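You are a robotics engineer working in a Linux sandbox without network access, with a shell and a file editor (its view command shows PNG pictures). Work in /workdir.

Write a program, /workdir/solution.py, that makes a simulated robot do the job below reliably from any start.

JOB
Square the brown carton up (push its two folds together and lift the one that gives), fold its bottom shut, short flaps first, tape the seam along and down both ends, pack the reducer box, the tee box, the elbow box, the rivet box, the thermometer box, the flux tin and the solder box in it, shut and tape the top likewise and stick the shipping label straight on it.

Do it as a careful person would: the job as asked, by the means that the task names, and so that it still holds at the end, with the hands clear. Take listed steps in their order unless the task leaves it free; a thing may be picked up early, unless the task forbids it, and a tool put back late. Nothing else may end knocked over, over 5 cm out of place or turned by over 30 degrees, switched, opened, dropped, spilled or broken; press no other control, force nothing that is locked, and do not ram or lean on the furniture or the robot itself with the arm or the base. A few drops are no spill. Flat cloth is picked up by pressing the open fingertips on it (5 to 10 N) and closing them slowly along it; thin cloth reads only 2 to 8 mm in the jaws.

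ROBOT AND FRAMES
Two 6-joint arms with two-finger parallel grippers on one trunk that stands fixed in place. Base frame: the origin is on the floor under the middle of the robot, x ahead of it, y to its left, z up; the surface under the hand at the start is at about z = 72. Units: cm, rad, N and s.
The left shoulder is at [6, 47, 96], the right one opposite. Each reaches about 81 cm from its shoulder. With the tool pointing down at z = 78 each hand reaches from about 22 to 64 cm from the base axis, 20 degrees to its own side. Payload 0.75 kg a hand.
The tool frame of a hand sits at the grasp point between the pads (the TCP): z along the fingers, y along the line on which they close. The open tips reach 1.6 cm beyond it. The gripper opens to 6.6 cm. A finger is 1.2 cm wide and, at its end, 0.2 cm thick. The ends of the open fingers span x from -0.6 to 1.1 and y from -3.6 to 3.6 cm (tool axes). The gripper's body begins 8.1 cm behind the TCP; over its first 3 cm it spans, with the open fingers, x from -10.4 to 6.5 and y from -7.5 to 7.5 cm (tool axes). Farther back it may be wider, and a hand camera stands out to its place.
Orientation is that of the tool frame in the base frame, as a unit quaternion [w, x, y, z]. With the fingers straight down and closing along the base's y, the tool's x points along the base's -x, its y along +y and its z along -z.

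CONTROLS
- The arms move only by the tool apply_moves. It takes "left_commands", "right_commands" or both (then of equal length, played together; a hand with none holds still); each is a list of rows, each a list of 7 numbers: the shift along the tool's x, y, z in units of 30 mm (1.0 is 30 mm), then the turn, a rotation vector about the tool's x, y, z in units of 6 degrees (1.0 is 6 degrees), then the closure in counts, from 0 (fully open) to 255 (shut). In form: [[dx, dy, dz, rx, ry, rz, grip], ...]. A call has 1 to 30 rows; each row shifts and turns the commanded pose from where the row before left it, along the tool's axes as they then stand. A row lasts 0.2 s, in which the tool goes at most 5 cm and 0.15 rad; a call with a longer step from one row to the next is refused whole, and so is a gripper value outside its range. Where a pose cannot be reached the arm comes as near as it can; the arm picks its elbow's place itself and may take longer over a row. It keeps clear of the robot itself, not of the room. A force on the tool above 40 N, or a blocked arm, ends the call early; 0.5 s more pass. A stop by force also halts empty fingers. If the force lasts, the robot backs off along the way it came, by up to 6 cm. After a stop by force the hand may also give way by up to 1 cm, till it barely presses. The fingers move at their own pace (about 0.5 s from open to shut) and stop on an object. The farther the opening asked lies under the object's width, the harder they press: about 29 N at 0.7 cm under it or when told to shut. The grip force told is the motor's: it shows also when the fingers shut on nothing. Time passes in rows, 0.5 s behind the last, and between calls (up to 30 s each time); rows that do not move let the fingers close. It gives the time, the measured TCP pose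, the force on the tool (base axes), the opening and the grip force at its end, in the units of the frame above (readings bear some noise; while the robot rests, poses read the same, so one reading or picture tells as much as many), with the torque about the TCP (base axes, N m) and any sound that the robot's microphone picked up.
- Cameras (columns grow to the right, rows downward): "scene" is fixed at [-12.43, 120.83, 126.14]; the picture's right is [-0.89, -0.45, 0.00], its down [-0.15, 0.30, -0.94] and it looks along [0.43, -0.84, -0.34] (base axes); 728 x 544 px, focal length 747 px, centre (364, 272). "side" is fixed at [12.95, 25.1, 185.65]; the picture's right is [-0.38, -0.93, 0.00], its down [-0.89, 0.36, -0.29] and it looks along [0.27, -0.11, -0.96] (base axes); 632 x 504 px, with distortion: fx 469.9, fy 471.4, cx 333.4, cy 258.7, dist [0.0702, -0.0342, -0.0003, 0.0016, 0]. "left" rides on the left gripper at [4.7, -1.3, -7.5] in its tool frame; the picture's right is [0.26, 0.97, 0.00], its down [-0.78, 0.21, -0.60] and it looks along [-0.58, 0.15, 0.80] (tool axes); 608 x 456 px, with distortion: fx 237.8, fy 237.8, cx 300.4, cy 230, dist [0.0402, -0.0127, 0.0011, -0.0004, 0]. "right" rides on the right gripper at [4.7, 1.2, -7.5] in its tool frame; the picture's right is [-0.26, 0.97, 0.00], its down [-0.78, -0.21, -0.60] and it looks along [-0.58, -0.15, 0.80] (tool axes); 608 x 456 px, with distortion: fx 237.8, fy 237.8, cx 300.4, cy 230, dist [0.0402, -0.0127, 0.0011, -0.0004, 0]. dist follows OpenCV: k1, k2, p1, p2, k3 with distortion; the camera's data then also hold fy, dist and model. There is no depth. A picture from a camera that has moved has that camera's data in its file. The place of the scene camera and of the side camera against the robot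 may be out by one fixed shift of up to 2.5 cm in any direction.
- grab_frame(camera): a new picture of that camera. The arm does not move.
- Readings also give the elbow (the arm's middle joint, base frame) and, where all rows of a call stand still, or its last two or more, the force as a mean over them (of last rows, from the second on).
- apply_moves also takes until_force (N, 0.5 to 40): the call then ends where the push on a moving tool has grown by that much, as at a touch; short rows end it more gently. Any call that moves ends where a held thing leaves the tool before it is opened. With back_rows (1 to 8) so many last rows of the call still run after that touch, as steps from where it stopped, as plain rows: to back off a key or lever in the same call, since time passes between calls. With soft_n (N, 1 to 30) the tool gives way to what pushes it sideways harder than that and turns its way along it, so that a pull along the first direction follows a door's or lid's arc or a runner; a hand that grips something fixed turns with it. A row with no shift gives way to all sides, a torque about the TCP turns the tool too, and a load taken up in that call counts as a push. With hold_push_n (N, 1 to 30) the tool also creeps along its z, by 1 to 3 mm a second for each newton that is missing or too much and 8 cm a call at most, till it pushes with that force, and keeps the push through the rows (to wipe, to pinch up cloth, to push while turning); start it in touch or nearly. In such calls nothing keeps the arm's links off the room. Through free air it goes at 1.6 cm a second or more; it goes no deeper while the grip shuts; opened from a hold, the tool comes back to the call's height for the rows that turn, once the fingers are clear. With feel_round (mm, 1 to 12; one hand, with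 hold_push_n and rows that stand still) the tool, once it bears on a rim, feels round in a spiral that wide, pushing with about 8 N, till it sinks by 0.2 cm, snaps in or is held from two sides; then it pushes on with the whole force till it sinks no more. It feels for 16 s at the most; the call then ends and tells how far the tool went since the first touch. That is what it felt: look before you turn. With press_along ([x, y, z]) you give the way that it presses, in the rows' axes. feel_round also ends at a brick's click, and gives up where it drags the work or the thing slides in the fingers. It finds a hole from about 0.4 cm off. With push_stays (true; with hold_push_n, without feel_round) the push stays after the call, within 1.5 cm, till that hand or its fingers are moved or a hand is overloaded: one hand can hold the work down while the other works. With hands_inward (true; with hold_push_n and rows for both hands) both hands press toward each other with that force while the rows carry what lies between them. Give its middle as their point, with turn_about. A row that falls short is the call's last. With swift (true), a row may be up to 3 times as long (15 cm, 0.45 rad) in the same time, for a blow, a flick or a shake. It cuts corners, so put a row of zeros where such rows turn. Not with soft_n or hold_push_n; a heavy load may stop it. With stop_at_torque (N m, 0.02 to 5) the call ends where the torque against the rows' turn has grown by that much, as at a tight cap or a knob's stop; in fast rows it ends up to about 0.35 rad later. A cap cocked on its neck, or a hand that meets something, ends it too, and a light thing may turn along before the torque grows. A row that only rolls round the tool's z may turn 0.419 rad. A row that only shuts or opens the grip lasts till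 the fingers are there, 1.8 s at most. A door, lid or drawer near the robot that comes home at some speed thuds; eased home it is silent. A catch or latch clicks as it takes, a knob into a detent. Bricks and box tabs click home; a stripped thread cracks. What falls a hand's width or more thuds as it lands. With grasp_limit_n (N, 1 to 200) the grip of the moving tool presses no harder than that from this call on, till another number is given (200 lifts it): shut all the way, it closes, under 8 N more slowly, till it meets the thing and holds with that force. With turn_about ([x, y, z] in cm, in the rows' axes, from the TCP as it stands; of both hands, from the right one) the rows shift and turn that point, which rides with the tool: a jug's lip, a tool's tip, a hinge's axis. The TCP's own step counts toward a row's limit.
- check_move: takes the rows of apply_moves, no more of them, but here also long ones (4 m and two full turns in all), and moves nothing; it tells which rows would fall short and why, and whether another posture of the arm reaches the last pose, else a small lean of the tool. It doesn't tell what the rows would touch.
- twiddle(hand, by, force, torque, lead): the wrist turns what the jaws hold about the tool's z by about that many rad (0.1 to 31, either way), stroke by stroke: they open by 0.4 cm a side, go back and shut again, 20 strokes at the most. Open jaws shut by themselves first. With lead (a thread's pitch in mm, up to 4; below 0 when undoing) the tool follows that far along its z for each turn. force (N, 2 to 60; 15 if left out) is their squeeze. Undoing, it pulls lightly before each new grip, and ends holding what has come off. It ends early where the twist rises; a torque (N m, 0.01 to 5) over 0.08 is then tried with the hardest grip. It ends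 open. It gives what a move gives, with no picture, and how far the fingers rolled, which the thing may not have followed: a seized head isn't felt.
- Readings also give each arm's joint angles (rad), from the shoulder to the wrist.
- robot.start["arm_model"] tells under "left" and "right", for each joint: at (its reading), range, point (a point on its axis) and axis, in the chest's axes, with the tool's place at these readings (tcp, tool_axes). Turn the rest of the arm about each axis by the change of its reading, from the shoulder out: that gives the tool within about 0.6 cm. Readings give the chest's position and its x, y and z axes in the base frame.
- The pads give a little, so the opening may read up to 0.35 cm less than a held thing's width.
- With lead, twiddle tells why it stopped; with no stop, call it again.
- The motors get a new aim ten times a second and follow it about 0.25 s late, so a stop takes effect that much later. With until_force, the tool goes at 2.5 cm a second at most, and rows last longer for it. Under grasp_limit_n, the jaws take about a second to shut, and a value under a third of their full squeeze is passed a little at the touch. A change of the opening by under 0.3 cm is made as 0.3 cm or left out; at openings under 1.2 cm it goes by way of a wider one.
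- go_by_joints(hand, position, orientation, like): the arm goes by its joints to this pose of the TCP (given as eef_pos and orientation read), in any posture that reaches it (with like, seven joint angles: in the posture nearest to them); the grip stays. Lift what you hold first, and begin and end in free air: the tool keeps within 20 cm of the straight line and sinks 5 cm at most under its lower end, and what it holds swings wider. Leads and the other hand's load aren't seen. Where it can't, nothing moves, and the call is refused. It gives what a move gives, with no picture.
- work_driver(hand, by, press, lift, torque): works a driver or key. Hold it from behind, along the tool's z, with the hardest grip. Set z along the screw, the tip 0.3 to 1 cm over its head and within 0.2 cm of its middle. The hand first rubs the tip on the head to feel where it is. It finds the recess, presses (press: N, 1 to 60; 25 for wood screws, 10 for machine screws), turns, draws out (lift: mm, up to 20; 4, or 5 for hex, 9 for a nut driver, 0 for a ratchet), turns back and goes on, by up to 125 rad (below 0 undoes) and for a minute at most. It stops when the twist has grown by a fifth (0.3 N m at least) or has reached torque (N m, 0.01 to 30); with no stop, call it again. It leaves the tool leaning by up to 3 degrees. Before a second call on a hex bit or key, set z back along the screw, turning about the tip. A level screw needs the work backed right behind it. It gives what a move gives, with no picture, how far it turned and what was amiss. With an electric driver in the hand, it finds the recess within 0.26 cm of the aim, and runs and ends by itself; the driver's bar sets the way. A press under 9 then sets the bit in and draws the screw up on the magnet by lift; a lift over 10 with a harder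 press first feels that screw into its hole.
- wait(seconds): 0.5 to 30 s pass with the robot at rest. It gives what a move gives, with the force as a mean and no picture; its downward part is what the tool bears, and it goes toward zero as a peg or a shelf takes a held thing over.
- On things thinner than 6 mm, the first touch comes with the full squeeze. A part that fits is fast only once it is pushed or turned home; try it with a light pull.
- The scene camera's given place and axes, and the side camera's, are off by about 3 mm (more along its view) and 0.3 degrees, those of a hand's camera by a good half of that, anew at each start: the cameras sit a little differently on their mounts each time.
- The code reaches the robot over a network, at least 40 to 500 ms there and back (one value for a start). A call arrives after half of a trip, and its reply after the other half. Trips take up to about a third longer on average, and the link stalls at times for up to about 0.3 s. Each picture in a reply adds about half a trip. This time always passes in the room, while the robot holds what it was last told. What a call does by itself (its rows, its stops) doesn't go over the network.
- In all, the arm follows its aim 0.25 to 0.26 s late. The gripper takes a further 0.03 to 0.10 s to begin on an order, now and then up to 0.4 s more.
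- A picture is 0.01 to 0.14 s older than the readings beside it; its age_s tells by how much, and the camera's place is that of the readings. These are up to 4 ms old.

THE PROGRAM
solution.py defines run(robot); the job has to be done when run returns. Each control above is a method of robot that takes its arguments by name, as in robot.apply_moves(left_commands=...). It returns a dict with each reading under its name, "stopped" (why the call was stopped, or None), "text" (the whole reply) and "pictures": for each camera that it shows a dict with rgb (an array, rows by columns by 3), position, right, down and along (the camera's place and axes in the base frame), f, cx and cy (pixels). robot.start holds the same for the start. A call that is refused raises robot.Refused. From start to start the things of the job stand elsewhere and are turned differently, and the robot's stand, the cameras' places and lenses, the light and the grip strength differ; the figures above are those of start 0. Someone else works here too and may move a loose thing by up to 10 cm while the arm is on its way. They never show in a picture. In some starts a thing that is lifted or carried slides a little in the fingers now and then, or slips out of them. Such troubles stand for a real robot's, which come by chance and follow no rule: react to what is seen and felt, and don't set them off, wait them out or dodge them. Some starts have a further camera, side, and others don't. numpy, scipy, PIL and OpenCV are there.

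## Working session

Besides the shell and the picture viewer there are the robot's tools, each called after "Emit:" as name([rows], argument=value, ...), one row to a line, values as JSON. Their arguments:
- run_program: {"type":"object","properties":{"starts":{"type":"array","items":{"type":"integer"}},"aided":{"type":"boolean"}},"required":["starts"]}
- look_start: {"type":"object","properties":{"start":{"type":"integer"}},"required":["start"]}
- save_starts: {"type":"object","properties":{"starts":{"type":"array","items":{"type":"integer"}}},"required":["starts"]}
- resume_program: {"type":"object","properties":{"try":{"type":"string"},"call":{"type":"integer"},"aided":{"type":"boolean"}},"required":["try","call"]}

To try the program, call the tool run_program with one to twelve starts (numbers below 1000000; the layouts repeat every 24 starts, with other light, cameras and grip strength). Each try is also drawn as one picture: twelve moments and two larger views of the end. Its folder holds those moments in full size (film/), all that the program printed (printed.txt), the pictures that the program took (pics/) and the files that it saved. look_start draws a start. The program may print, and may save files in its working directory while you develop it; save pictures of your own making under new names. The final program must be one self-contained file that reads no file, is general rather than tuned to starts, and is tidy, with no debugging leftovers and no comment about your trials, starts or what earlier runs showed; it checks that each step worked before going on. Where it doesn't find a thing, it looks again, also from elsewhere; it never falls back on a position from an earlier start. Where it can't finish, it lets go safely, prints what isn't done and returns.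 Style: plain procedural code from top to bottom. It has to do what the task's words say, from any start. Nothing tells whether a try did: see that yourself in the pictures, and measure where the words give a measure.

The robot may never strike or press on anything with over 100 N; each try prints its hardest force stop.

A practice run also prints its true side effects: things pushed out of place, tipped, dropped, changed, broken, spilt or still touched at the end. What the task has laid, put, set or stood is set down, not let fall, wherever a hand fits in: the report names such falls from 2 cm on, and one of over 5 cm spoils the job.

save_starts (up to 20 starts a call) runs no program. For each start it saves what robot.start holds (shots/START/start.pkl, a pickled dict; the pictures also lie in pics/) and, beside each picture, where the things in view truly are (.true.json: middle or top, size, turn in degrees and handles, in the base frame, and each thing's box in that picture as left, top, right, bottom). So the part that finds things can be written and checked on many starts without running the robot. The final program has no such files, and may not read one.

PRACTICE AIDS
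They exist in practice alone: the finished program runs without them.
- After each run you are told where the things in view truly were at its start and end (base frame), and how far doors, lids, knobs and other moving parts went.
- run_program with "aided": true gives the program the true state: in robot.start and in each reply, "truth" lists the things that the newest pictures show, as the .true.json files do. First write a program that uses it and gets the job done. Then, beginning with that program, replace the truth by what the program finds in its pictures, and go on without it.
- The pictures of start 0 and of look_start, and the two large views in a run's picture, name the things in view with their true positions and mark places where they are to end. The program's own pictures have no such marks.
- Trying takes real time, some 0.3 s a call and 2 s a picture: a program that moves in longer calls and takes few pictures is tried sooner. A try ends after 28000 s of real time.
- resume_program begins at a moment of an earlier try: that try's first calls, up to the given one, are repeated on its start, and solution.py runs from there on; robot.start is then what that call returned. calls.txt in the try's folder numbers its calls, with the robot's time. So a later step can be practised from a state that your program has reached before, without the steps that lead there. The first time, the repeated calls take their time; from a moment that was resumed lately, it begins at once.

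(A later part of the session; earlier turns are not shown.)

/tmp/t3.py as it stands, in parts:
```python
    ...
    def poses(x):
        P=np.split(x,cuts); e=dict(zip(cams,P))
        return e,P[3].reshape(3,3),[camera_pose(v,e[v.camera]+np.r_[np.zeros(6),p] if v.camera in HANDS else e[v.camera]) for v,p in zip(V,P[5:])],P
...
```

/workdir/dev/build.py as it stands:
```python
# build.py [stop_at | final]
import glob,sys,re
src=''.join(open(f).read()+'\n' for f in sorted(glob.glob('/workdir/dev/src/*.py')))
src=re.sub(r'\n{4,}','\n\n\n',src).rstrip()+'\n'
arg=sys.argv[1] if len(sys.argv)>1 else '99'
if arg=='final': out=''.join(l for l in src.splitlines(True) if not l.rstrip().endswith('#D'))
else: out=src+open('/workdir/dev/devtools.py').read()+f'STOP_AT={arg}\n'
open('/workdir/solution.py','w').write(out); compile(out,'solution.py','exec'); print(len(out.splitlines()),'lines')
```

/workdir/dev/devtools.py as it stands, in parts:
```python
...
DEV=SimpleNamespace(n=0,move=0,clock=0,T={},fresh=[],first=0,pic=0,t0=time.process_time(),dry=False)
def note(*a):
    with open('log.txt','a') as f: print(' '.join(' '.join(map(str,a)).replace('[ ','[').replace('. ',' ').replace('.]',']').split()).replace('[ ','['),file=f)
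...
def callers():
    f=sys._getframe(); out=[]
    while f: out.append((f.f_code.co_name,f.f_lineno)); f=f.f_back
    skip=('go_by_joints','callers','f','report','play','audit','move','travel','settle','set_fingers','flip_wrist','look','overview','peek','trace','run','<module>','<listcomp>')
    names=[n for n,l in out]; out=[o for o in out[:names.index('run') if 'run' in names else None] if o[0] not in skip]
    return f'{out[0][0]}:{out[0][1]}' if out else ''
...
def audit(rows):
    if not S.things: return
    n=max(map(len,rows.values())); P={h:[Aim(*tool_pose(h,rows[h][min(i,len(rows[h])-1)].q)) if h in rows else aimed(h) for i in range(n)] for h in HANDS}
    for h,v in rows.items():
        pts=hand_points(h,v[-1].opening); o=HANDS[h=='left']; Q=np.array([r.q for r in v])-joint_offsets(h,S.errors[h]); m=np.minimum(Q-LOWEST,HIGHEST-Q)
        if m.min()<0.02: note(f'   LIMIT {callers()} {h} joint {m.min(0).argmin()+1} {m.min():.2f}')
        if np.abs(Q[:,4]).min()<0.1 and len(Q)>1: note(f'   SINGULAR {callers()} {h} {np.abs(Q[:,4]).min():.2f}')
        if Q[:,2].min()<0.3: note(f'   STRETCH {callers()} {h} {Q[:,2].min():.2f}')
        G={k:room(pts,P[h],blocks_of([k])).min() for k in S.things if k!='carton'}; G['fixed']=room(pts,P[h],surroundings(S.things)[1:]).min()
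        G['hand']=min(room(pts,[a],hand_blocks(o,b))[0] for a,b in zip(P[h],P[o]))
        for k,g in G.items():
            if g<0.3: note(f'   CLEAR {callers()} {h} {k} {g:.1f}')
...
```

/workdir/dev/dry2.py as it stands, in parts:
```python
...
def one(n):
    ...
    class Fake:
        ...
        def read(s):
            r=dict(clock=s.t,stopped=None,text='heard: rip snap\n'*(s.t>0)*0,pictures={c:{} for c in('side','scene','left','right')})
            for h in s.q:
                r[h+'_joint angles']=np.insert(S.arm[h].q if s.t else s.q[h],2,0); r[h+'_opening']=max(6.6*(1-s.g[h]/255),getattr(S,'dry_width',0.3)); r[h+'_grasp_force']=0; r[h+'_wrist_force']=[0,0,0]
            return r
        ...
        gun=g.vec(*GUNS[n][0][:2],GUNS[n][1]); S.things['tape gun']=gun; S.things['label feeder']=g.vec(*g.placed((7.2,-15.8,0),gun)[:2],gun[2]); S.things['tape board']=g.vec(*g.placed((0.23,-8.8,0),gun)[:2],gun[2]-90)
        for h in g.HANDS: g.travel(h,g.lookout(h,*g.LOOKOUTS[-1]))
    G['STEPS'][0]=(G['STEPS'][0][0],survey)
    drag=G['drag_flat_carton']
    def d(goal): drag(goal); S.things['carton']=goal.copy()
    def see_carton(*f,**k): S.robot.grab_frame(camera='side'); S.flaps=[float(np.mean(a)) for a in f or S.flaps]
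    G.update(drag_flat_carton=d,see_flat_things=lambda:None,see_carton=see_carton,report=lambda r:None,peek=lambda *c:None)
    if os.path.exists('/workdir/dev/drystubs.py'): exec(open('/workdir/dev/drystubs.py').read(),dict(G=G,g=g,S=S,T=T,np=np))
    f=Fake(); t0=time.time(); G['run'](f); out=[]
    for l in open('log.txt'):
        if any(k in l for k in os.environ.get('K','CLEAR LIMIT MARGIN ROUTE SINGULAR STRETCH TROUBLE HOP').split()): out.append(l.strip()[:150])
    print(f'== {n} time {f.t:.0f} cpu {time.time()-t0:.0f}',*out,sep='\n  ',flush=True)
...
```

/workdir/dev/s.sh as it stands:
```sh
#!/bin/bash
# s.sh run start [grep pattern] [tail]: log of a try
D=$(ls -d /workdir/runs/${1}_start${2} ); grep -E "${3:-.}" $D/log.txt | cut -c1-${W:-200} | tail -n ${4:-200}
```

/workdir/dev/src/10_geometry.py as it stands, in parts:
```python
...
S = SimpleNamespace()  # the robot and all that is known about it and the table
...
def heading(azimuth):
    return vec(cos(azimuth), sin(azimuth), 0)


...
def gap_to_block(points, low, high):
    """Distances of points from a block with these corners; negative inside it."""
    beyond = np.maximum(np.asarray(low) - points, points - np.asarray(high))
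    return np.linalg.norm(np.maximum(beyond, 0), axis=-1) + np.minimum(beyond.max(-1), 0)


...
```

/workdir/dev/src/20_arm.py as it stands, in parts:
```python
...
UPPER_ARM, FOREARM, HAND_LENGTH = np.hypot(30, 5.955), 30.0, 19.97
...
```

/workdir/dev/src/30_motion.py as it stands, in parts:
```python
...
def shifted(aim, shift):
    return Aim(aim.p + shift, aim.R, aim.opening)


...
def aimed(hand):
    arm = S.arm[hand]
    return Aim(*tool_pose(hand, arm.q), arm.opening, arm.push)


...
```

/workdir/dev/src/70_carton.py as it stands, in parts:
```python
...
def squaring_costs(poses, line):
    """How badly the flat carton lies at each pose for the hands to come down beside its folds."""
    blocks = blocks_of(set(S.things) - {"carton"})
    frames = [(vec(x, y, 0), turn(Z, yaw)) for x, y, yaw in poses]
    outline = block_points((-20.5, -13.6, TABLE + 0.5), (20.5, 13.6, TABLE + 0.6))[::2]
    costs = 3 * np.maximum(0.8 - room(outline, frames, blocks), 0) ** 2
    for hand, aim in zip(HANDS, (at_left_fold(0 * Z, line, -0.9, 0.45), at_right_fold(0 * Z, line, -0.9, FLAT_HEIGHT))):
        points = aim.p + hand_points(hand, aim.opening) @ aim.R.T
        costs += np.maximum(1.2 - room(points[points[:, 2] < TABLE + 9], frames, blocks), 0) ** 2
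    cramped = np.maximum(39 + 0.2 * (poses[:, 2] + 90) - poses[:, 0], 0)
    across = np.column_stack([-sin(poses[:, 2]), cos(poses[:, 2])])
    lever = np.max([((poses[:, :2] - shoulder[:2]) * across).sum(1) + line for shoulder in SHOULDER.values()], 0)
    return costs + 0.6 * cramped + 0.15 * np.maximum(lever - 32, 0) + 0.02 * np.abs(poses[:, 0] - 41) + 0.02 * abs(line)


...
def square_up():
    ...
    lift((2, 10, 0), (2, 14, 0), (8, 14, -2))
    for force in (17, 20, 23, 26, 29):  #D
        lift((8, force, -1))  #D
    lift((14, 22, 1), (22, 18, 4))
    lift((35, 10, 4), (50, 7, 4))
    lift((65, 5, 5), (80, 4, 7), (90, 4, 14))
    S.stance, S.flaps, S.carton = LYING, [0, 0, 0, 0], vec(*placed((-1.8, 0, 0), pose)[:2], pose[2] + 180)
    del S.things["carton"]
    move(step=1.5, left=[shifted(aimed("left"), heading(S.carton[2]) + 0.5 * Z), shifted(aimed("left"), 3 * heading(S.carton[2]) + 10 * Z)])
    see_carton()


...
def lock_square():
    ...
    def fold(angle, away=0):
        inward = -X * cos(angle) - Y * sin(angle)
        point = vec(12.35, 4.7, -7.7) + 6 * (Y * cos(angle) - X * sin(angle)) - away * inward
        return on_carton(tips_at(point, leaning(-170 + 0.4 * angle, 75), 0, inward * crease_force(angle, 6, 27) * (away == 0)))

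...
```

```bash
cd /workdir; sed -i 's/leaning(-170 + 0.4 \* angle, 75)/leaning(-180 + 0.38 * angle, 75)/' dev/src/70_carton.py
python3 - <<'E'
p='/workdir/dev/devtools.py'; s=open(p).read()
s=s.replace("        G={k:room","        W=np.array([a.p-HAND_LENGTH*a.R[:,2] for a in P[h]]); w=gap_to_block(W,(-40,-65,0),(17,65,83))\n        if w.min()<6: note(f'   BODY {callers()} {h}',W[w.argmin()],round(w.min(),1))\n        G={k:room")
open(p,'w').write(s)
p='/workdir/dev/dry2.py'; s=open(p).read()
s=s.replace("TROUBLE HOP'","TROUBLE HOP BODY'").replace("r[h+'_grasp_force']=0;","r[h+'_grasp_force']=0; r[h+'_eef_pos']=np.zeros(3);").replace("    f=Fake(); t0","    g.DEV.T=collections.defaultdict(lambda:collections.defaultdict(float))\n    f=Fake(); t0")
open(p,'w').write(s)
E
python3 dev/build.py 3; export OMP_NUM_THREADS=1; (K="CLEAR LIMIT MARGIN ROUTE SINGULAR STRETCH TROUBLE BODY squaring" python3 dev/dry2.py 2 4 8 15 16 22 0 1 > /tmp/a.txt 2>&1 &  K="CLEAR LIMIT MARGIN ROUTE SINGULAR STRETCH TROUBLE BODY" python3 dev/dry2.py 3 5 6 7 9 10 11 12 13 14 17 18 19 20 21 23 > /tmp/b.txt 2>&1; wait); cat /tmp/a.txt /tmp/b.txt | uniq
```

```text
1557 lines
== 2 time 64 cpu 5
  squaring [49.2 7.7 -95 ] [7.5 7.2 6.8] best [39 7.7 -90 ] 1.14
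  squaring [39 7.7 -90 ] [2.4 1.4 1.1] best [39 7.7 -90 ] 1.14
  CLEAR lift:1199 left reducer box 0.2
  CLEAR square_up:1212 left reducer box -0.3
== 4 time 63 cpu 4
  squaring [44.8 9.8 -100 ] [5.4 5.2 5.1] best [40 9.3 -90 ] 0.06
  squaring [40 9.3 -90 ] [0.1 0.1 0.1] best [40 9.3 -90 ] 0.06
== 8 time 61 cpu 4
  squaring [45.4 -5.8 -90 ] [5.3 5.2 3.3] best [39 -7.8 -90 ] 0.33
  squaring [39 -7.8 -90 ] [0.3 0.5 0.4] best [39 -7.8 -90 ] 0.33
  CLEAR square_up:1212 left solder box 0.3
== 15 time 63 cpu 5
  squaring [45.4 -0.7 -88 ] [8.4 8.6 8.5] best [40 1.8 -86 ] 0.47
  squaring [40 1.8 -86 ] [4 2.3 0.5] best [40 1.8 -86 ] 0.47
== 16 time 62 cpu 5
  squaring [42.6 5.3 -87 ] [3.6 3.6 3.6] best [40 4.8 -90 ] 2.48
  squaring [40 4.8 -90 ] [2.5 2.5 2.6] best [40 4.8 -90 ] 2.48
  CLEAR square_up:1186 left order board 0.1
  CLEAR square_up:1186 right tape board 0.1
  CLEAR square_up:1189 right tape board 0.2
  CLEAR square_up:1212 left flux tin 0.1
== 22 time 63 cpu 5
  squaring [43 -1.7 -126 ] [3.8 3.6 3.5] best [40 -6.7 -90 ] 0.08
  squaring [40 -6.7 -90 ] [0.4 0.1 0.1] best [40 -6.7 -90 ] 0.08
== 0 time 50 cpu 4
  squaring [41.9 -5.7 -92 ] [0.6 0.5 0.4] best [41 -5.2 -90 ] 0.22
== 1 time 51 cpu 4
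  squaring [38.5 5.5 -90 ] [0.4 0.4 0.4] best [40 8 -90] 0.06
== 3 time 63 cpu 5
== 5 time 62 cpu 4
== 6 time 62 cpu 5
== 7 time 51 cpu 4
== 9 time 61 cpu 5
== 10 time 63 cpu 5
== 11 time 62 cpu 5
== 12 time 63 cpu 5
== 13 time 62 cpu 4
== 14 time 62 cpu 4
== 17 time 63 cpu 5
== 18 time 62 cpu 3
== 19 time 62 cpu 3
== 20 time 62 cpu 3
== 21 time 61 cpu 3
== 23 time 62 cpu 3
  MARGIN right 0.06 [0.8 0.7 1.3 0.1 1 0.7] [0.8 0.7 0.3 0.1 1 0.7] [0.9 1.1 1.3 0.1 1.7 0.9]
  STRETCH lift:1199 right 0.23
  STRETCH lock_square:1243 right 0.23
```

```bash
cd /workdir; python3 - <<'E'
p='dev/src/70_carton.py'; s=open(p).read()
s=s.replace('''[shifted(aimed("left"), heading(S.carton[2]) + 0.5 * Z), shifted(aimed("left"), 3 * heading(S.carton[2]) + 10 * Z)]''','''[shifted(aimed("left"), out * heading(S.carton[2]) + up * Z) for out, up in ((0.5, 1.5), (2, 10))]''')
s=s.replace("cramped = np.maximum(39 + 0.2 * (poses[:, 2] + 90) - poses[:, 0], 0)","cramped = np.maximum(39 + 0.2 * (poses[:, 2] + 90) - poses[:, 0], 0) + 0.5 * np.maximum(poses[:, 1] - 8, 0)")
open(p,'w').write(s)
E
python3 dev/build.py 3; K="CLEAR LIMIT MARGIN ROUTE SINGULAR STRETCH TROUBLE BODY squaring" python3 dev/dry2.py 23 2 | uniq
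```

```text
1557 lines
== 23 time 62 cpu 4
  squaring [35.8 9 -88 ] [4 4.2 4.4] best [44 10 -90] 1.57
  MARGIN right 0.06 [0.8 0.7 1.3 0.1 1 0.7] [0.8 0.7 0.3 0.1 1 0.7] [0.9 1.1 1.3 0.1 1.7 0.9]
  squaring [44 10 -90] [1.6 1.9 1.9] best [44 10 -90] 1.57
  STRETCH lift:1199 right 0.23
  STRETCH lock_square:1243 right 0.23
== 2 time 64 cpu 4
  squaring [49.2 7.7 -95 ] [7.5 7.2 6.8] best [39 7.7 -90 ] 1.14
  squaring [39 7.7 -90 ] [2.4 1.4 1.1] best [39 7.7 -90 ] 1.14
  CLEAR lift:1199 left reducer box 0.2
```

Emit:
run_program(starts=[8,4,16,22], aided=true)

```text
start 8: the program ran to its end; ended at 110 s after 59 calls; force stops 0; side effects: none; picture: runs/066_start8/film.png
truly, at the start (base frame, cm): brown carton middle [45.4, 2.7, 72.2], turned -90.0 degrees; reducer box middle [32.1, 45.3, 75.2], turned 9.0 degrees; brown carton inside top [41.0, 2.7, 80.8], turned -90.0 degrees; tee box middle [42.4, 46.7, 74.8], turned 4.0 degrees; elbow box middle [33.1, 37.6, 74.6], turned 8.0 degrees; rivet box middle [43.5, 39.0, 74.5], turned 11.0 degrees; thermometer box middle [34.2, 29.9, 74.7], turned 5.0 degrees; flux tin middle [44.5, 31.2, 74.6], turned 7.0 degrees; solder box middle [35.2, 22.1, 75.0], turned 10.0 degrees; shipping label middle [54.9, -49.4, 80.7], turned -80.0 degrees; brown carton front bottom flap middle [36.1, 2.7, 72.2], turned to 0.0 degrees (shut 90.0, open 0.0); brown carton left bottom flap middle [36.4, 6.2, 72.9], turned to 0.0 degrees (shut 90.0, open 0.0); brown carton back bottom flap middle [36.1, -14.3, 73.2], turned to 0.0 degrees (shut 90.0, open 0.0); brown carton left wall middle [45.4, 6.2, 72.9], turned to 2.0 degrees (shut 90.0, open 0.0); order board middle [38.8, 34.4, 72.6], turned 7.0 degrees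; brown carton back wall middle [45.5, -14.3, 73.2], turned to 178.0 degrees (shut 90.0, open 0.0)
truly, at the end (base frame, cm): brown carton middle [42.3, -5.6, 72.4], turned -108.0 degrees; reducer box middle [32.1, 45.3, 75.2], turned 9.0 degrees; tee box middle [42.4, 46.7, 74.8], turned 4.0 degrees; elbow box middle [33.1, 37.6, 74.6], turned 8.0 degrees; rivet box middle [43.5, 39.0, 74.5], turned 11.0 degrees; thermometer box middle [34.2, 29.9, 74.7], turned 5.0 degrees; flux tin middle [44.5, 31.2, 74.6], turned 7.0 degrees; solder box middle [35.2, 22.1, 75.0], turned 10.0 degrees; shipping label middle [54.9, -49.4, 80.7], turned -80.0 degrees; brown carton left bottom flap middle [37.1, 5.0, 80.8], turned to 27.3 degrees (shut 90.0, open 0.0); brown carton back wall middle [41.6, -9.2, 89.4], turned to 102.3 degrees (shut 90.0, open 0.0); brown carton back bottom flap middle [32.7, -6.3, 89.6], turned to 0.0 degrees (shut 90.0, open 0.0); brown carton right wall middle [38.2, -19.0, 80.9], turned to 77.7 degrees (shut 90.0, open 0.0); brown carton right bottom flap middle [29.6, -16.2, 81.1], turned to -0.0 degrees (shut 90.0, open 0.0); brown carton back top flap middle [50.5, -12.1, 89.2], turned to 0.0 degrees (shut 90.0, open 0.0); brown carton left wall middle [45.8, 4.2, 81.0], turned to 77.7 degrees (shut 90.0, open 0.0)
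truly, parts that move: brown carton front bottom flap turns from 90 (shut) to 0 (open) degrees: 0 at the start, 0 to 0 on the way, 0 at the end; brown carton left bottom flap turns from 90 (shut) to 0 (open) degrees: 0 at the start, 0 to 55 on the way, 27.3 at the end; brown carton back bottom flap turns from 90 (shut) to 0 (open) degrees: 0 at the start, 0 to 0 on the way, 0 at the end; brown carton left wall turns from 90 (shut) to 0 (open) degrees: 2 at the start, 2 to 92.2 on the way, 77.7 at the end; brown carton back wall turns from 90 (shut) to 0 (open) degrees: 178 at the start, 87.8 to 178 on the way, 102.3 at the end; brown carton back top flap turns from 90 (shut) to 0 (open) degrees: 0 at the start, 0 to 0 on the way, 0 at the end; brown carton right bottom flap turns from 90 (shut) to 0 (open) degrees: -0 at the start, -0 to -0 on the way, -0 at the end; brown carton right wall turns from 90 (shut) to 0 (open) degrees: 2 at the start, 2 to 92.2 on the way, 77.7 at the end

start 4: the program ran to its end; ended at 107 s after 60 calls; force stops 0; side effects: none; picture: runs/066_start4/film.png
truly, at the start (base frame, cm): brown carton middle [46.3, 18.2, 72.2], turned -100.0 degrees; reducer box middle [65.5, 49.0, 75.2], turned -103.0 degrees; brown carton inside top [41.9, 19.0, 80.8], turned -100.0 degrees; tee box middle [62.7, 39.0, 74.8], turned -108.0 degrees; elbow box middle [57.9, 51.1, 74.6], turned -104.0 degrees; rivet box middle [55.2, 41.1, 74.5], turned -101.0 degrees; thermometer box middle [50.4, 53.1, 74.7], turned -107.0 degrees; flux tin middle [47.7, 43.1, 74.6], turned -105.0 degrees; solder box middle [42.9, 55.2, 75.0], turned -102.0 degrees; shipping label middle [64.9, -33.1, 80.7], turned -91.0 degrees; brown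 carton back bottom flap middle [34.0, 3.1, 73.2], turned to 0.0 degrees (shut 90.0, open 0.0); brown carton right bottom flap middle [33.8, -0.4, 72.5], turned to -0.0 degrees (shut 90.0, open 0.0); brown carton back wall middle [43.3, 1.5, 73.2], turned to 178.0 degrees (shut 90.0, open 0.0); brown carton front bottom flap middle [37.0, 19.9, 72.2], turned to 0.0 degrees (shut 90.0, open 0.0); brown carton left bottom flap middle [38.0, 23.3, 72.9], turned to 0.0 degrees (shut 90.0, open 0.0); brown carton back top flap middle [52.5, -0.2, 73.2], turned to 0.0 degrees (shut 90.0, open 0.0)
truly, at the end (base frame, cm): brown carton middle [40.3, 11.0, 72.2], turned -90.0 degrees; reducer box middle [65.5, 49.0, 75.2], turned -103.0 degrees; tee box middle [62.7, 39.0, 74.8], turned -108.0 degrees; elbow box middle [57.9, 51.1, 74.6], turned -104.0 degrees; rivet box middle [55.2, 41.1, 74.5], turned -101.0 degrees; thermometer box middle [50.4, 53.1, 74.7], turned -107.0 degrees; flux tin middle [47.7, 43.1, 74.6], turned -105.0 degrees; solder box middle [42.9, 55.2, 75.0], turned -102.0 degrees; shipping label middle [64.9, -33.1, 80.7], turned -91.0 degrees; brown carton left bottom flap middle [33.2, 19.0, 80.8], turned to 53.6 degrees (shut 90.0, open 0.0); brown carton left wall middle [40.4, 22.5, 80.9], turned to 85.8 degrees (shut 90.0, open 0.0); brown carton back wall middle [40.6, 9.8, 89.6], turned to 94.2 degrees (shut 90.0, open 0.0); brown carton back bottom flap middle [31.2, 9.7, 89.7], turned to 0.0 degrees (shut 90.0, open 0.0); brown carton right wall middle [40.5, -1.8, 80.9], turned to 85.8 degrees (shut 90.0, open 0.0); brown carton right bottom flap middle [31.5, -1.9, 81.0], turned to -0.0 degrees (shut 90.0, open 0.0); brown carton back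 top flap middle [49.9, 9.8, 89.4], turned to 0.0 degrees (shut 90.0, open 0.0)
truly, parts that move: brown carton back bottom flap turns from 90 (shut) to 0 (open) degrees: 0 at the start, 0 to 0 on the way, 0 at the end; brown carton right bottom flap turns from 90 (shut) to 0 (open) degrees: -0 at the start, -0 to -0 on the way, -0 at the end; brown carton back wall turns from 90 (shut) to 0 (open) degrees: 178 at the start, 88.5 to 178 on the way, 94.2 at the end; brown carton front bottom flap turns from 90 (shut) to 0 (open) degrees: 0 at the start, 0 to 0 on the way, 0 at the end; brown carton left bottom flap turns from 90 (shut) to 0 (open) degrees: 0 at the start, 0 to 104.6 on the way, 53.6 at the end; brown carton back top flap turns from 90 (shut) to 0 (open) degrees: 0 at the start, 0 to 0 on the way, 0 at the end; brown carton left wall turns from 90 (shut) to 0 (open) degrees: 2 at the start, 2 to 91.5 on the way, 85.8 at the end; brown carton left top flap turns from 90 (shut) to 0 (open) degrees: 0 at the start, 0 to 0 on the way, 0 at the end

start 16: the program ran to its end; ended at 62 s after 36 calls; force stops 0; side effects: carton right is still touched; picture: runs/066_start16/film.png
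truly, at the start (base frame, cm): brown carton middle [42.2, 13.8, 72.2], turned -87.0 degrees; reducer box middle [55.7, 44.0, 75.2], turned -88.0 degrees; brown carton inside top [37.7, 13.6, 80.8], turned -87.0 degrees; tee box middle [55.8, 33.6, 74.8], turned -93.0 degrees; elbow box middle [47.9, 43.9, 74.6], turned -89.0 degrees; rivet box middle [48.0, 33.5, 74.5], turned -86.0 degrees; thermometer box middle [40.1, 43.8, 74.7], turned -92.0 degrees; flux tin middle [40.2, 33.4, 74.6], turned -90.0 degrees; solder box middle [32.3, 43.8, 75.0], turned -87.0 degrees; shipping label middle [52.8, -39.1, 80.7], turned -95.0 degrees; brown carton back bottom flap middle [33.8, -3.7, 73.2], turned to 0.0 degrees (shut 90.0, open 0.0); brown carton front bottom flap middle [32.8, 13.3, 72.2], turned to 0.0 degrees (shut 90.0, open 0.0); brown carton back wall middle [43.1, -3.1, 73.2], turned to 178.0 degrees (shut 90.0, open 0.0); order board middle [44.0, 38.7, 72.6], turned -90.0 degrees; brown carton left bottom flap middle [33.0, 16.8, 72.9], turned to 0.0 degrees (shut 90.0, open 0.0); brown carton left wall middle [42.0, 17.3, 72.9], turned to 2.0 degrees (shut 90.0, open 0.0)
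truly, at the end (base frame, cm): brown carton middle [39.7, 16.6, 72.7], turned -93.0 degrees; reducer box middle [55.7, 44.1, 75.2], turned -89.0 degrees; brown carton inside top [35.3, 17.2, 81.4], turned -93.0 degrees; tee box middle [55.5, 33.8, 74.8], turned -94.0 degrees; elbow box middle [47.9, 44.3, 74.6], turned -90.0 degrees; rivet box middle [47.7, 33.9, 74.5], turned -87.0 degrees; thermometer box middle [40.1, 44.4, 74.7], turned -93.0 degrees; flux tin middle [39.9, 34.0, 74.6], turned -91.0 degrees; solder box middle [32.3, 44.6, 75.0], turned -88.0 degrees; shipping label middle [52.8, -39.1, 80.7], turned -95.0 degrees; brown carton left wall middle [39.9, 20.1, 73.2], turned to 2.0 degrees (shut 90.0, open 0.0); brown carton left bottom flap middle [30.9, 20.6, 73.3], turned to -0.0 degrees (shut 90.0, open 0.0); brown carton back wall middle [38.8, -0.3, 74.4], turned to 178.0 degrees (shut 90.0, open 0.0); brown carton front bottom flap middle [30.3, 17.1, 72.7], turned to 0.1 degrees (shut 90.0, open 0.0); brown carton back bottom flap middle [29.4, 0.2, 74.4], turned to 0.0 degrees (shut 90.0, open 0.0); brown carton left top flap middle [48.9, 19.6, 73.2], turned to 0.0 degrees (shut 90.0, open 0.0)
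truly, parts that move: brown carton back bottom flap turns from 90 (shut) to 0 (open) degrees: 0 at the start, 0 to 0 on the way, 0 at the end; brown carton front bottom flap turns from 90 (shut) to 0 (open) degrees: 0 at the start, 0 to 0.1 on the way, 0.1 at the end; brown carton back wall turns from 90 (shut) to 0 (open) degrees: 178 at the start, 178 to 178 on the way, 178 at the end; brown carton left bottom flap turns from 90 (shut) to 0 (open) degrees: 0 at the start, 0 to 0 on the way, -0 at the end; brown carton left wall turns from 90 (shut) to 0 (open) degrees: 2 at the start, 2 to 2 on the way, 2 at the end; brown carton left top flap turns from 90 (shut) to 0 (open) degrees: 0 at the start, 0 to 0 on the way, 0 at the end; brown carton front top flap turns from 90 (shut) to 0 (open) degrees: 0 at the start, 0 to 0 on the way, 0 at the end; brown carton right bottom flap turns from 90 (shut) to 0 (open) degrees: -0 at the start, -0 to -0 on the way, -0 at the end
Could not square the carton up: a finger has slipped off the carton's fold

start 22: the program ran to its end; ended at 91 s after 61 calls; force stops 0; side effects: none; picture: runs/066_start22/film.png
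truly, at the start (base frame, cm): brown carton middle [48.0, 5.2, 72.2], turned -126.0 degrees; reducer box middle [39.0, 27.8, 75.2], turned 129.0 degrees; brown carton inside top [44.4, 7.8, 80.8], turned -126.0 degrees; tee box middle [32.7, 36.1, 74.8], turned 124.0 degrees; elbow box middle [45.2, 32.5, 74.6], turned 128.0 degrees; rivet box middle [38.9, 40.8, 74.5], turned 131.0 degrees; thermometer box middle [51.5, 37.2, 74.7], turned 125.0 degrees; flux tin middle [45.2, 45.5, 74.6], turned 127.0 degrees; solder box middle [57.7, 41.9, 75.0], turned 130.0 degrees; shipping label middle [54.4, -49.3, 80.7], turned -84.0 degrees; order board middle [45.2, 39.0, 72.6], turned 127.0 degrees; brown carton back bottom flap middle [30.4, -2.9, 73.2], turned to 0.0 degrees (shut 90.0, open 0.0); brown carton back wall middle [37.9, -8.5, 73.2], turned to 178.0 degrees (shut 90.0, open 0.0); brown carton right bottom flap middle [28.6, -6.0, 72.5], turned to -0.0 degrees (shut 90.0, open 0.0); brown carton back top flap middle [45.5, -14.1, 73.2], turned to 0.0 degrees (shut 90.0, open 0.0); brown carton front bottom flap middle [40.5, 10.7, 72.2], turned to 0.0 degrees (shut 90.0, open 0.0)
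truly, at the end (base frame, cm): brown carton middle [39.2, -5.1, 72.2], turned -94.0 degrees; reducer box middle [38.9, 27.9, 75.2], turned 129.0 degrees; tee box middle [32.6, 36.2, 74.8], turned 124.0 degrees; elbow box middle [45.1, 32.6, 74.6], turned 128.0 degrees; rivet box middle [38.9, 40.9, 74.5], turned 131.0 degrees; thermometer box middle [51.4, 37.3, 74.7], turned 125.0 degrees; flux tin middle [45.1, 45.6, 74.6], turned 127.0 degrees; solder box middle [57.6, 41.9, 75.0], turned 130.0 degrees; shipping label middle [54.4, -49.3, 80.7], turned -84.0 degrees; brown carton left bottom flap middle [32.6, 3.7, 80.7], turned to 52.6 degrees (shut 90.0, open 0.0); brown carton left wall middle [40.1, 6.6, 80.9], turned to 86.8 degrees (shut 90.0, open 0.0); brown carton back wall middle [39.2, -6.1, 89.5], turned to 93.2 degrees (shut 90.0, open 0.0); brown carton back bottom flap middle [29.8, -5.3, 89.6], turned to 0.0 degrees (shut 90.0, open 0.0); brown carton right wall middle [38.3, -17.7, 80.9], turned to 86.8 degrees (shut 90.0, open 0.0); brown carton right bottom flap middle [29.3, -17.1, 80.9], turned to -0.0 degrees (shut 90.0, open 0.0); brown carton back top flap middle [48.5, -6.8, 89.5], turned to 0.0 degrees (shut 90.0, open 0.0)
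truly, parts that move: brown carton back bottom flap turns from 90 (shut) to 0 (open) degrees: 0 at the start, 0 to 0 on the way, 0 at the end; brown carton back wall turns from 90 (shut) to 0 (open) degrees: 178 at the start, 87.6 to 178 on the way, 93.2 at the end; brown carton right bottom flap turns from 90 (shut) to 0 (open) degrees: -0 at the start, -0 to -0 on the way, -0 at the end; brown carton back top flap turns from 90 (shut) to 0 (open) degrees: 0 at the start, 0 to 0 on the way, 0 at the end; brown carton front bottom flap turns from 90 (shut) to 0 (open) degrees: 0 at the start, 0 to 0 on the way, 0 at the end; brown carton left bottom flap turns from 90 (shut) to 0 (open) degrees: 0 at the start, 0 to 105.6 on the way, 52.6 at the end; brown carton right top flap turns from 90 (shut) to 0 (open) degrees: -0 at the start, -0 to -0 on the way, -0 at the end; brown carton right wall turns from 90 (shut) to 0 (open) degrees: 2 at the start, 2 to 92.4 on the way, 86.8 at the end
```

```bash
cd /workdir; for s in 8 16; do echo == $s; W=250 dev/s.sh 066 $s . 400 | sed -n '/CHECKPOINT 1/,$p' | grep -v found | tail -n +9 | cut -c1-200; done; for s in 4 22; do echo == $s;  W=250 dev/s.sh 066 $s "overshoot|truth|tilt|SEEN|felt|lag" 400 | paste -s | sed 's/\t\(overshoot\)/\n\1/g; s/array//g'; done
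```

```text
== 8
[26] THINGS carton[0.6 0.2 0.4] order[0.5 0.2 0.7] tape[0.6 0.2 -0.3] tape[0.4 0.5 -0.4] label[0.7 0.4 -1.1] reducer[0.4 0.2 -0.2] tee[0.4 0.1 0.8] elbow[0.5 0.1 0.4] rivet[0.4 0.1 0.6] thermometer[0.
squaring [39.8 -7.3 -88.6] [0.6 0.6 0.4] best [39.8 -7.3 -88.6] 0.36
[27 59] square_up:1182 l p[35.6 15.3 78.6] d[0.3 0.1 0.3] a1 F[1 -0 2] o0.00 r p[36.5 -25.6 80.3] d[0.2 0.2 0.2] a1 F[-3 -1 2] o6.60
[28 60] square_up:1183 l p[35.5 15.4 75.8] d[0.3 0.2 0.2] a1 F[-1 1 4] o0.00 r p[36.3 -25.9 76.4] d[0 -0 0] a0 F[0 0 3] o6.60
[29 62] square_up:1184 l p[35.2 15.3 75.6] d[0 0.2 -0 ] a0 F[1 -1 2] o0.00
[30 64] square_up:1186 l p[35.2 15.2 73.7] d[-0.1 0.1 -0 ] a0 F[-6 8 13] o0.00 r p[36 -26 74.3] d[-0.3 -0.1 -0.1] a1 F[-3 -2 3] o6.60
table felt -0.02 -0.14
[31 65] square_up:1189 l p[35.6 14.7 73.7] d[0.3 0.5 0 ] a1 F[-5 6 4] o0.00 r p[36.2 -24.9 74.4] d[-0 0.1 0 ] a0 F[-4 -3 3] o6.60
[32 68] lift:1199 l p[35.2 14 73.7] d[-0 -0.1 -0 ] a1 F[-3 18 6] o0.00 r p[36.1 -24.6 75.9] d[-0.1 0.4 -0.2] a1 F[5 -14 -6] o6.61
overshoot (8, 14, -2) 0.5 lead [(3.1, 0.061), (2.7, 0.059)]
[33] truth (array([39.4, -7.1, 73.5]), 90.0) left wall=2
tilt 2
[34 70] lift:1199 l p[35.2 14 73.7] d[-0 -0.1 -0 ] a2 F[-4 20 5] o0.00 r p[36 -24.6 75.9] d[-0.2 0.3 -0.2] a2 F[2 -15 -5] o6.61
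overshoot (8, 17, -1) 0.4 lead [(3.7, 0.073), (3.2, 0.072)]
[35] truth (array([39.3, -7.1, 73.5]), 90.0) left wall=2
tilt 2
[36 71] lift:1199 l p[35.3 13.9 73.7] d[0 -0.2 0 ] a2 F[-4 25 5] o0.00 r p[36.1 -24.6 76 ] d[-0.2 0.3 -0.1] a1 F[3 -19 -4] o6.61
overshoot (8, 20, -1) 0.5 lead [(4.3, 0.085), (3.8, 0.085)]
[37] truth (array([39.5, -7.1, 73.5]), 90.0) left wall=2
tilt 2
[38 73] lift:1199 l p[35.3 14 73.7] d[0 -0.1 -0 ] a1 F[-2 28 6] o0.00 r p[36.1 -24.6 76 ] d[-0.1 0.3 -0.1] a1 F[4 -23 -4] o6.61
overshoot (8, 23, -1) 0.4 lead [(4.9, 0.097), (4.4, 0.099)]
[39] truth (array([39.4, -7.1, 73.5]), 90.0) left wall=2
tilt 2
[40 75] lift:1199 l p[35.3 13.9 73.7] d[0 -0.2 -0 ] a1 F[-2 30 4] o0.00 r p[36.1 -24.6 76 ] d[-0.2 0.3 -0.1] a2 F[4 -27 -2] o6.61
overshoot (8, 26, -1) 0.5 lead [(5.5, 0.109), (5.0, 0.114)]
[41] truth (array([39.4, -7.1, 73.6]), 90.0) left wall=8
tilt 0
[42 76] lift:1199 l p[35.4 14 73.7] d[0.1 -0.2 0 ] a2 F[-2 34 8] o0.00 r p[36.1 -24.6 76 ] d[-0.2 0.3 -0.1] a2 F[5 -28 -2] o6.61
overshoot (8, 29, -1) 0.5 lead [(6.1, 0.122), (5.6, 0.126)]
[43] truth (array([39.4, -7.1, 73.6]), 90.0) left wall=8
tilt 0
[44 79] lift:1199 l p[35.6 13.3 73.7] d[0.3 0.1 0 ] a2 F[-4 24 4] o0.00 r p[35.9 -24.3 79.9] d[-0.4 0.5 -0.2] a2 F[0 -17 -2] o6.61
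overshoot (22, 18, 4) 0.4 lead [(4.3, 0.088), (3.3, 0.076)]
[45] truth (array([39.4, -7.4, 75.5]), 90.0) left wall=22
tilt 0
[46 83] lift:1199 l p[35.4 8.8 73.8] d[-0 -0.1 -0.1] a0 F[-3 9 1] o0.00 r p[36 -23.9 86.7] d[-0.3 0.4 -0.1] a1 F[1 -3 -2] o6.60
overshoot (50, 7, 4) 0.6 lead [(1.8, 0.028), (1.2, 0.028)]
[47] truth (array([39.4, -9.4, 79.2]), 90.0) left wall=52
tilt 1
[48 87] lift:1199 l p[35.2 7.5 73.8] d[-0.3 -0.1 -0.4] a1 F[0 1 -2] o0.00 r p[35.7 -14.7 90.6] d[-0.3 0.2 -0.2] a1 F[-3 -5 10] o6.60
overshoot (90, 4, 14) 0.3 lead [(0.8, 0.009), (1.1, 0.015)]
[49] truth (array([39.1, -5.7, 81.2]), 90.0) left wall=92
tilt 2
[50 91] square_up:1212 l p[35.2 9.5 83.8] d[-0.1 -0.1 -0.4] a0 F[5 -3 -5] o0.00
[51] SEEN compare_carton:1534 [39.5 -5.3 90 ] [0 0 0 0] 0.81 moved [-0.2 0.2 -1.4] err [0.4 0.3 0 ] z 80.85 left wall=91
CHECKPOINT 2 lock it square call 50 cpu 14
[52 96] lock_square:1237 l p[29.4 21.4 87.7] d[0.1 -0.2 -0.7] a1 F[3 -1 -4] o0.00
[53 97] lock_square:1237 l p[29.2 11.5 81.9] d[-0.2 -0 -0.5] a1 F[-3 2 3] o0.00
[54 102] lock_square:1238 l p[36.3 3.4 81.9] d[0.9 1 -0.5] a3 F[-5 6 4] o0.00
lock lag 1.4
[55] truth (array([42.2, -7.4, 80.9]), 73.0) left b=55 left wall=91
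[56 106] lock_square:1241 l p[29.9 13.5 82.1] d[0.2 0 -0.3] a1 F[3 -3 -3] o0.00
[57] truth (array([42 , -7.2, 81.1]), 73.0) left b=27
[58 110] lock_square:1243 r p[36 -17.1 96.8] d[0 -0.1 0 ] a0 F[1 -0 -3] o6.60
[59] truth (array([42 , -7.4, 80.9]), 72.0) left b=27
CHECKPOINT 3 stand it on its top call 58 cpu 15
CHECKPOINT 4 fold the short bottom flaps call 58 cpu 15
CHECKPOINT 5 fold the far bottom flap call 58 cpu 15
CHECKPOINT 6 turn the carton call 58 cpu 15
CHECKPOINT 7 fold the near bottom flap call 58 cpu 15
CHECKPOINT 8 end call 58 cpu 15
== 16
[26] THINGS carton[-0.1 -0.1 -0.5] order[0.2 -0.1 0.1] tape[-0.4 -0.1 -0.6] tape[-0.5 0.1 -0.2] label[-0.5 -0.1 -1 ] reducer[-0 -0.2 0.4] tee[-0.1 -0.2 0.6] elbow[0.1 -0.2 0.2] rivet[0.1 -0.1 1.2] the
squaring [39.3 6.1 -89.5] [2.8 2.9 3 ] best [41 4.6 -90 ] 2.4
[27 53] square_up:1182 l p[37.2 28.4 78.6] d[0.1 -0.2 0.4] a1 F[-3 1 3] o0.00 r p[37.6 -12.6 80.7] d[0.2 -0.2 0.6] a1 F[-4 -6 2] o6.59
[28 54] square_up:1183 l p[37.3 28.5 75.7] d[0.2 -0.1 0 ] a0 F[-3 1 2] o0.00 r p[37.6 -12.5 76.5] d[0.2 -0.1 0.2] a0 F[1 1 2] o6.59
[29 55] square_up:1184 l p[37.1 28.7 75.4] d[0 0.1 -0.2] a0 F[3 -0 -2] o0.00 r p[37.3 -12.4 76.1] d[-0.2 -0 -0.2] a0 F[-0 1 3] o6.59
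[30 56] square_up:1184 l p[36.9 28.7 75.5] d[-0.2 0.1 -0.1] a1 F[3 -1 -4] o0.00 r p[37.2 -12.4 76.1] d[-0.2 -0 -0.2] a0 F[-1 -2 -3] o6.59
CLEAR square_up:1186 left order board -0.5
CLEAR square_up:1186 left flux tin -0.4
[31 58] square_up:1186 l p[37.4 28.7 74.9] d[0.3 0 1.2] a1 F[-15 10 34] o0.00 r p[37.2 -12.3 74 ] d[-0.3 0.1 -0.5] a0 F[-5 -4 3] o6.59
table felt 1.16 -0.46
CLEAR square_up:1189 left order board -0.2
CLEAR square_up:1189 left flux tin -0.3
[32 59] square_up:1189 l p[37.1 27.8 74.9] d[0 0.1 0.1] a0 F[-1 1 -2] o0.00 r p[37.5 -11.1 74.1] d[0.1 0.4 0 ] a0 F[-4 -6 3] o6.59
[33 62] lift:1199 l p[36.2 25.4 75.3] d[-0.9 -2.1 0.4] a2 F[-0 1 -3] o0.00 r p[35.9 -8.8 76.1] d[-1.5 2.7 0.3] a2 F[4 3 -5] o6.59
overshoot (8, 14, -2) 4.8 lead [(0.6, 0.003), (1.4, 0.016)]
[34] truth (array([39.2, 8.2, 73.6]), 87.0) left wall=2
tilt 2
TROUBLE square the carton up a finger has slipped off the carton's fold
[36] truth (array([39.2, 8.2, 73.6]), 87.0) left wall=2
== 4
table felt -0.03 -0.43
overshoot (8, 14, -2) 0.7 lead [(2.4, 0.059), (3.8, 0.055)]	[34] truth (([40.1, 9.2, 73.2]), 89.0) left wall=2	tilt 1
overshoot (8, 17, -1) 0.7 lead [(2.9, 0.072), (4.4, 0.068)]	[36] truth (([40 , 9.2, 73.2]), 89.0) left wall=2	tilt 1
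overshoot (8, 20, -1) 0.7 lead [(3.4, 0.085), (5.1, 0.081)]	[38] truth (([40 , 9.1, 73.2]), 89.0) left wall=2	tilt 1
overshoot (8, 23, -1) 0.8 lead [(3.9, 0.098), (6.0, 0.094)]	[40] truth (([40.1, 9 , 73.2]), 89.0) left wall=2	tilt 2
overshoot (8, 26, -1) 0.8 lead [(4.6, 0.113), (6.6, 0.106)]	[42] truth (([40.1, 9.1, 73.3]), 88.0) left wall=6	tilt 1
overshoot (8, 29, -1) 0.8 lead [(5.1, 0.125), (7.4, 0.119)]	[44] truth (([40.1, 9.1, 73.3]), 88.0) left wall=6	tilt 1
overshoot (22, 18, 4) 0.4 lead [(3.5, 0.089), (4.5, 0.073)]	[46] truth (([40 , 8.8, 75.2]), 88.0) left wall=19	tilt 0
overshoot (50, 7, 4) 0.0 lead [(1.8, 0.04), (1.9, 0.031)]	[48] truth (([40.3, 6.9, 78.9]), 90.0) left wall=49	tilt 1
overshoot (90, 4, 14) -0.0 lead [(1.2, 0.022), (2.8, 0.018)]	[50] truth (([40.3, 11.1, 81.3]), 91.0) left wall=92	tilt 2	[52] SEEN compare_carton:1534 [40.2 10.7 90.5] [0 0 0 0] 0.81 moved [0 -0.2 0.6] err [0 -0.4 -0.5] z 80.85 left wall=90	lock lag 0.5	[56] truth (([40.4, 11.1, 80.8]), 90.0) left b=105 left wall=90	[58] truth (([40.4, 11.1, 80.8]), 90.0) left b=54 left wall=90	[60] truth (([40.5, 10.4, 80.9]), 90.0) left b=54 left wall=86
== 22
table felt 0.12 -0.13
overshoot (8, 14, -2) 0.5 lead [(3.2, 0.063), (2.3, 0.047)]	[35] truth (([38.5, -6.7, 73.5]), 88.0) left wall=2	tilt 2
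overshoot (8, 17, -1) 0.5 lead [(3.9, 0.076), (2.7, 0.059)]	[37] truth (([38.5, -6.7, 73.5]), 88.0) left wall=2	tilt 2
overshoot (8, 20, -1) 0.5 lead [(4.5, 0.089), (3.3, 0.07)]	[39] truth (([38.5, -6.8, 73.5]), 88.0) left wall=2	tilt 2
overshoot (8, 23, -1) 0.5 lead [(5.2, 0.104), (3.8, 0.081)]	[41] truth (([38.5, -6.8, 73.5]), 88.0) left wall=2	tilt 2
overshoot (8, 26, -1) 0.5 lead [(5.9, 0.119), (4.3, 0.094)]	[43] truth (([38.5, -6.8, 73.5]), 88.0) left wall=2	tilt 2
overshoot (8, 29, -1) 0.5 lead [(6.6, 0.133), (4.8, 0.103)]	[45] truth (([38.5, -6.8, 73.5]), 87.0) left wall=8	tilt 0
overshoot (22, 18, 4) 0.2 lead [(4.6, 0.097), (2.9, 0.064)]	[47] truth (([38.7, -7 , 75.4]), 87.0) left wall=21	tilt 0
overshoot (50, 7, 4) 0.1 lead [(2.1, 0.038), (1.1, 0.024)]	[49] truth (([38.5, -8.9, 79 ]), 87.0) left wall=50	tilt 1
overshoot (90, 4, 14) 0.0 lead [(1.2, 0.016), (1.6, 0.008)]	[51] truth (([38.7, -4.8, 81.2]), 88.0) left wall=92	tilt 2	[53] SEEN compare_carton:1534 [39.1 -5.3 86.9] [0 0 0 0] 0.71 moved [-0.2 -0.2 0 ] err [0.4 -0.6 -1.1] z 80.85 left wall=91	lock lag 0.3	[57] truth (([39.2, -5 , 80.8]), 86.0) left b=106 left wall=91	[59] truth (([39.2, -5 , 80.8]), 86.0) left b=53 left wall=91	[61] truth (([39.2, -5.6, 80.8]), 86.0) left b=53 left wall=87
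```

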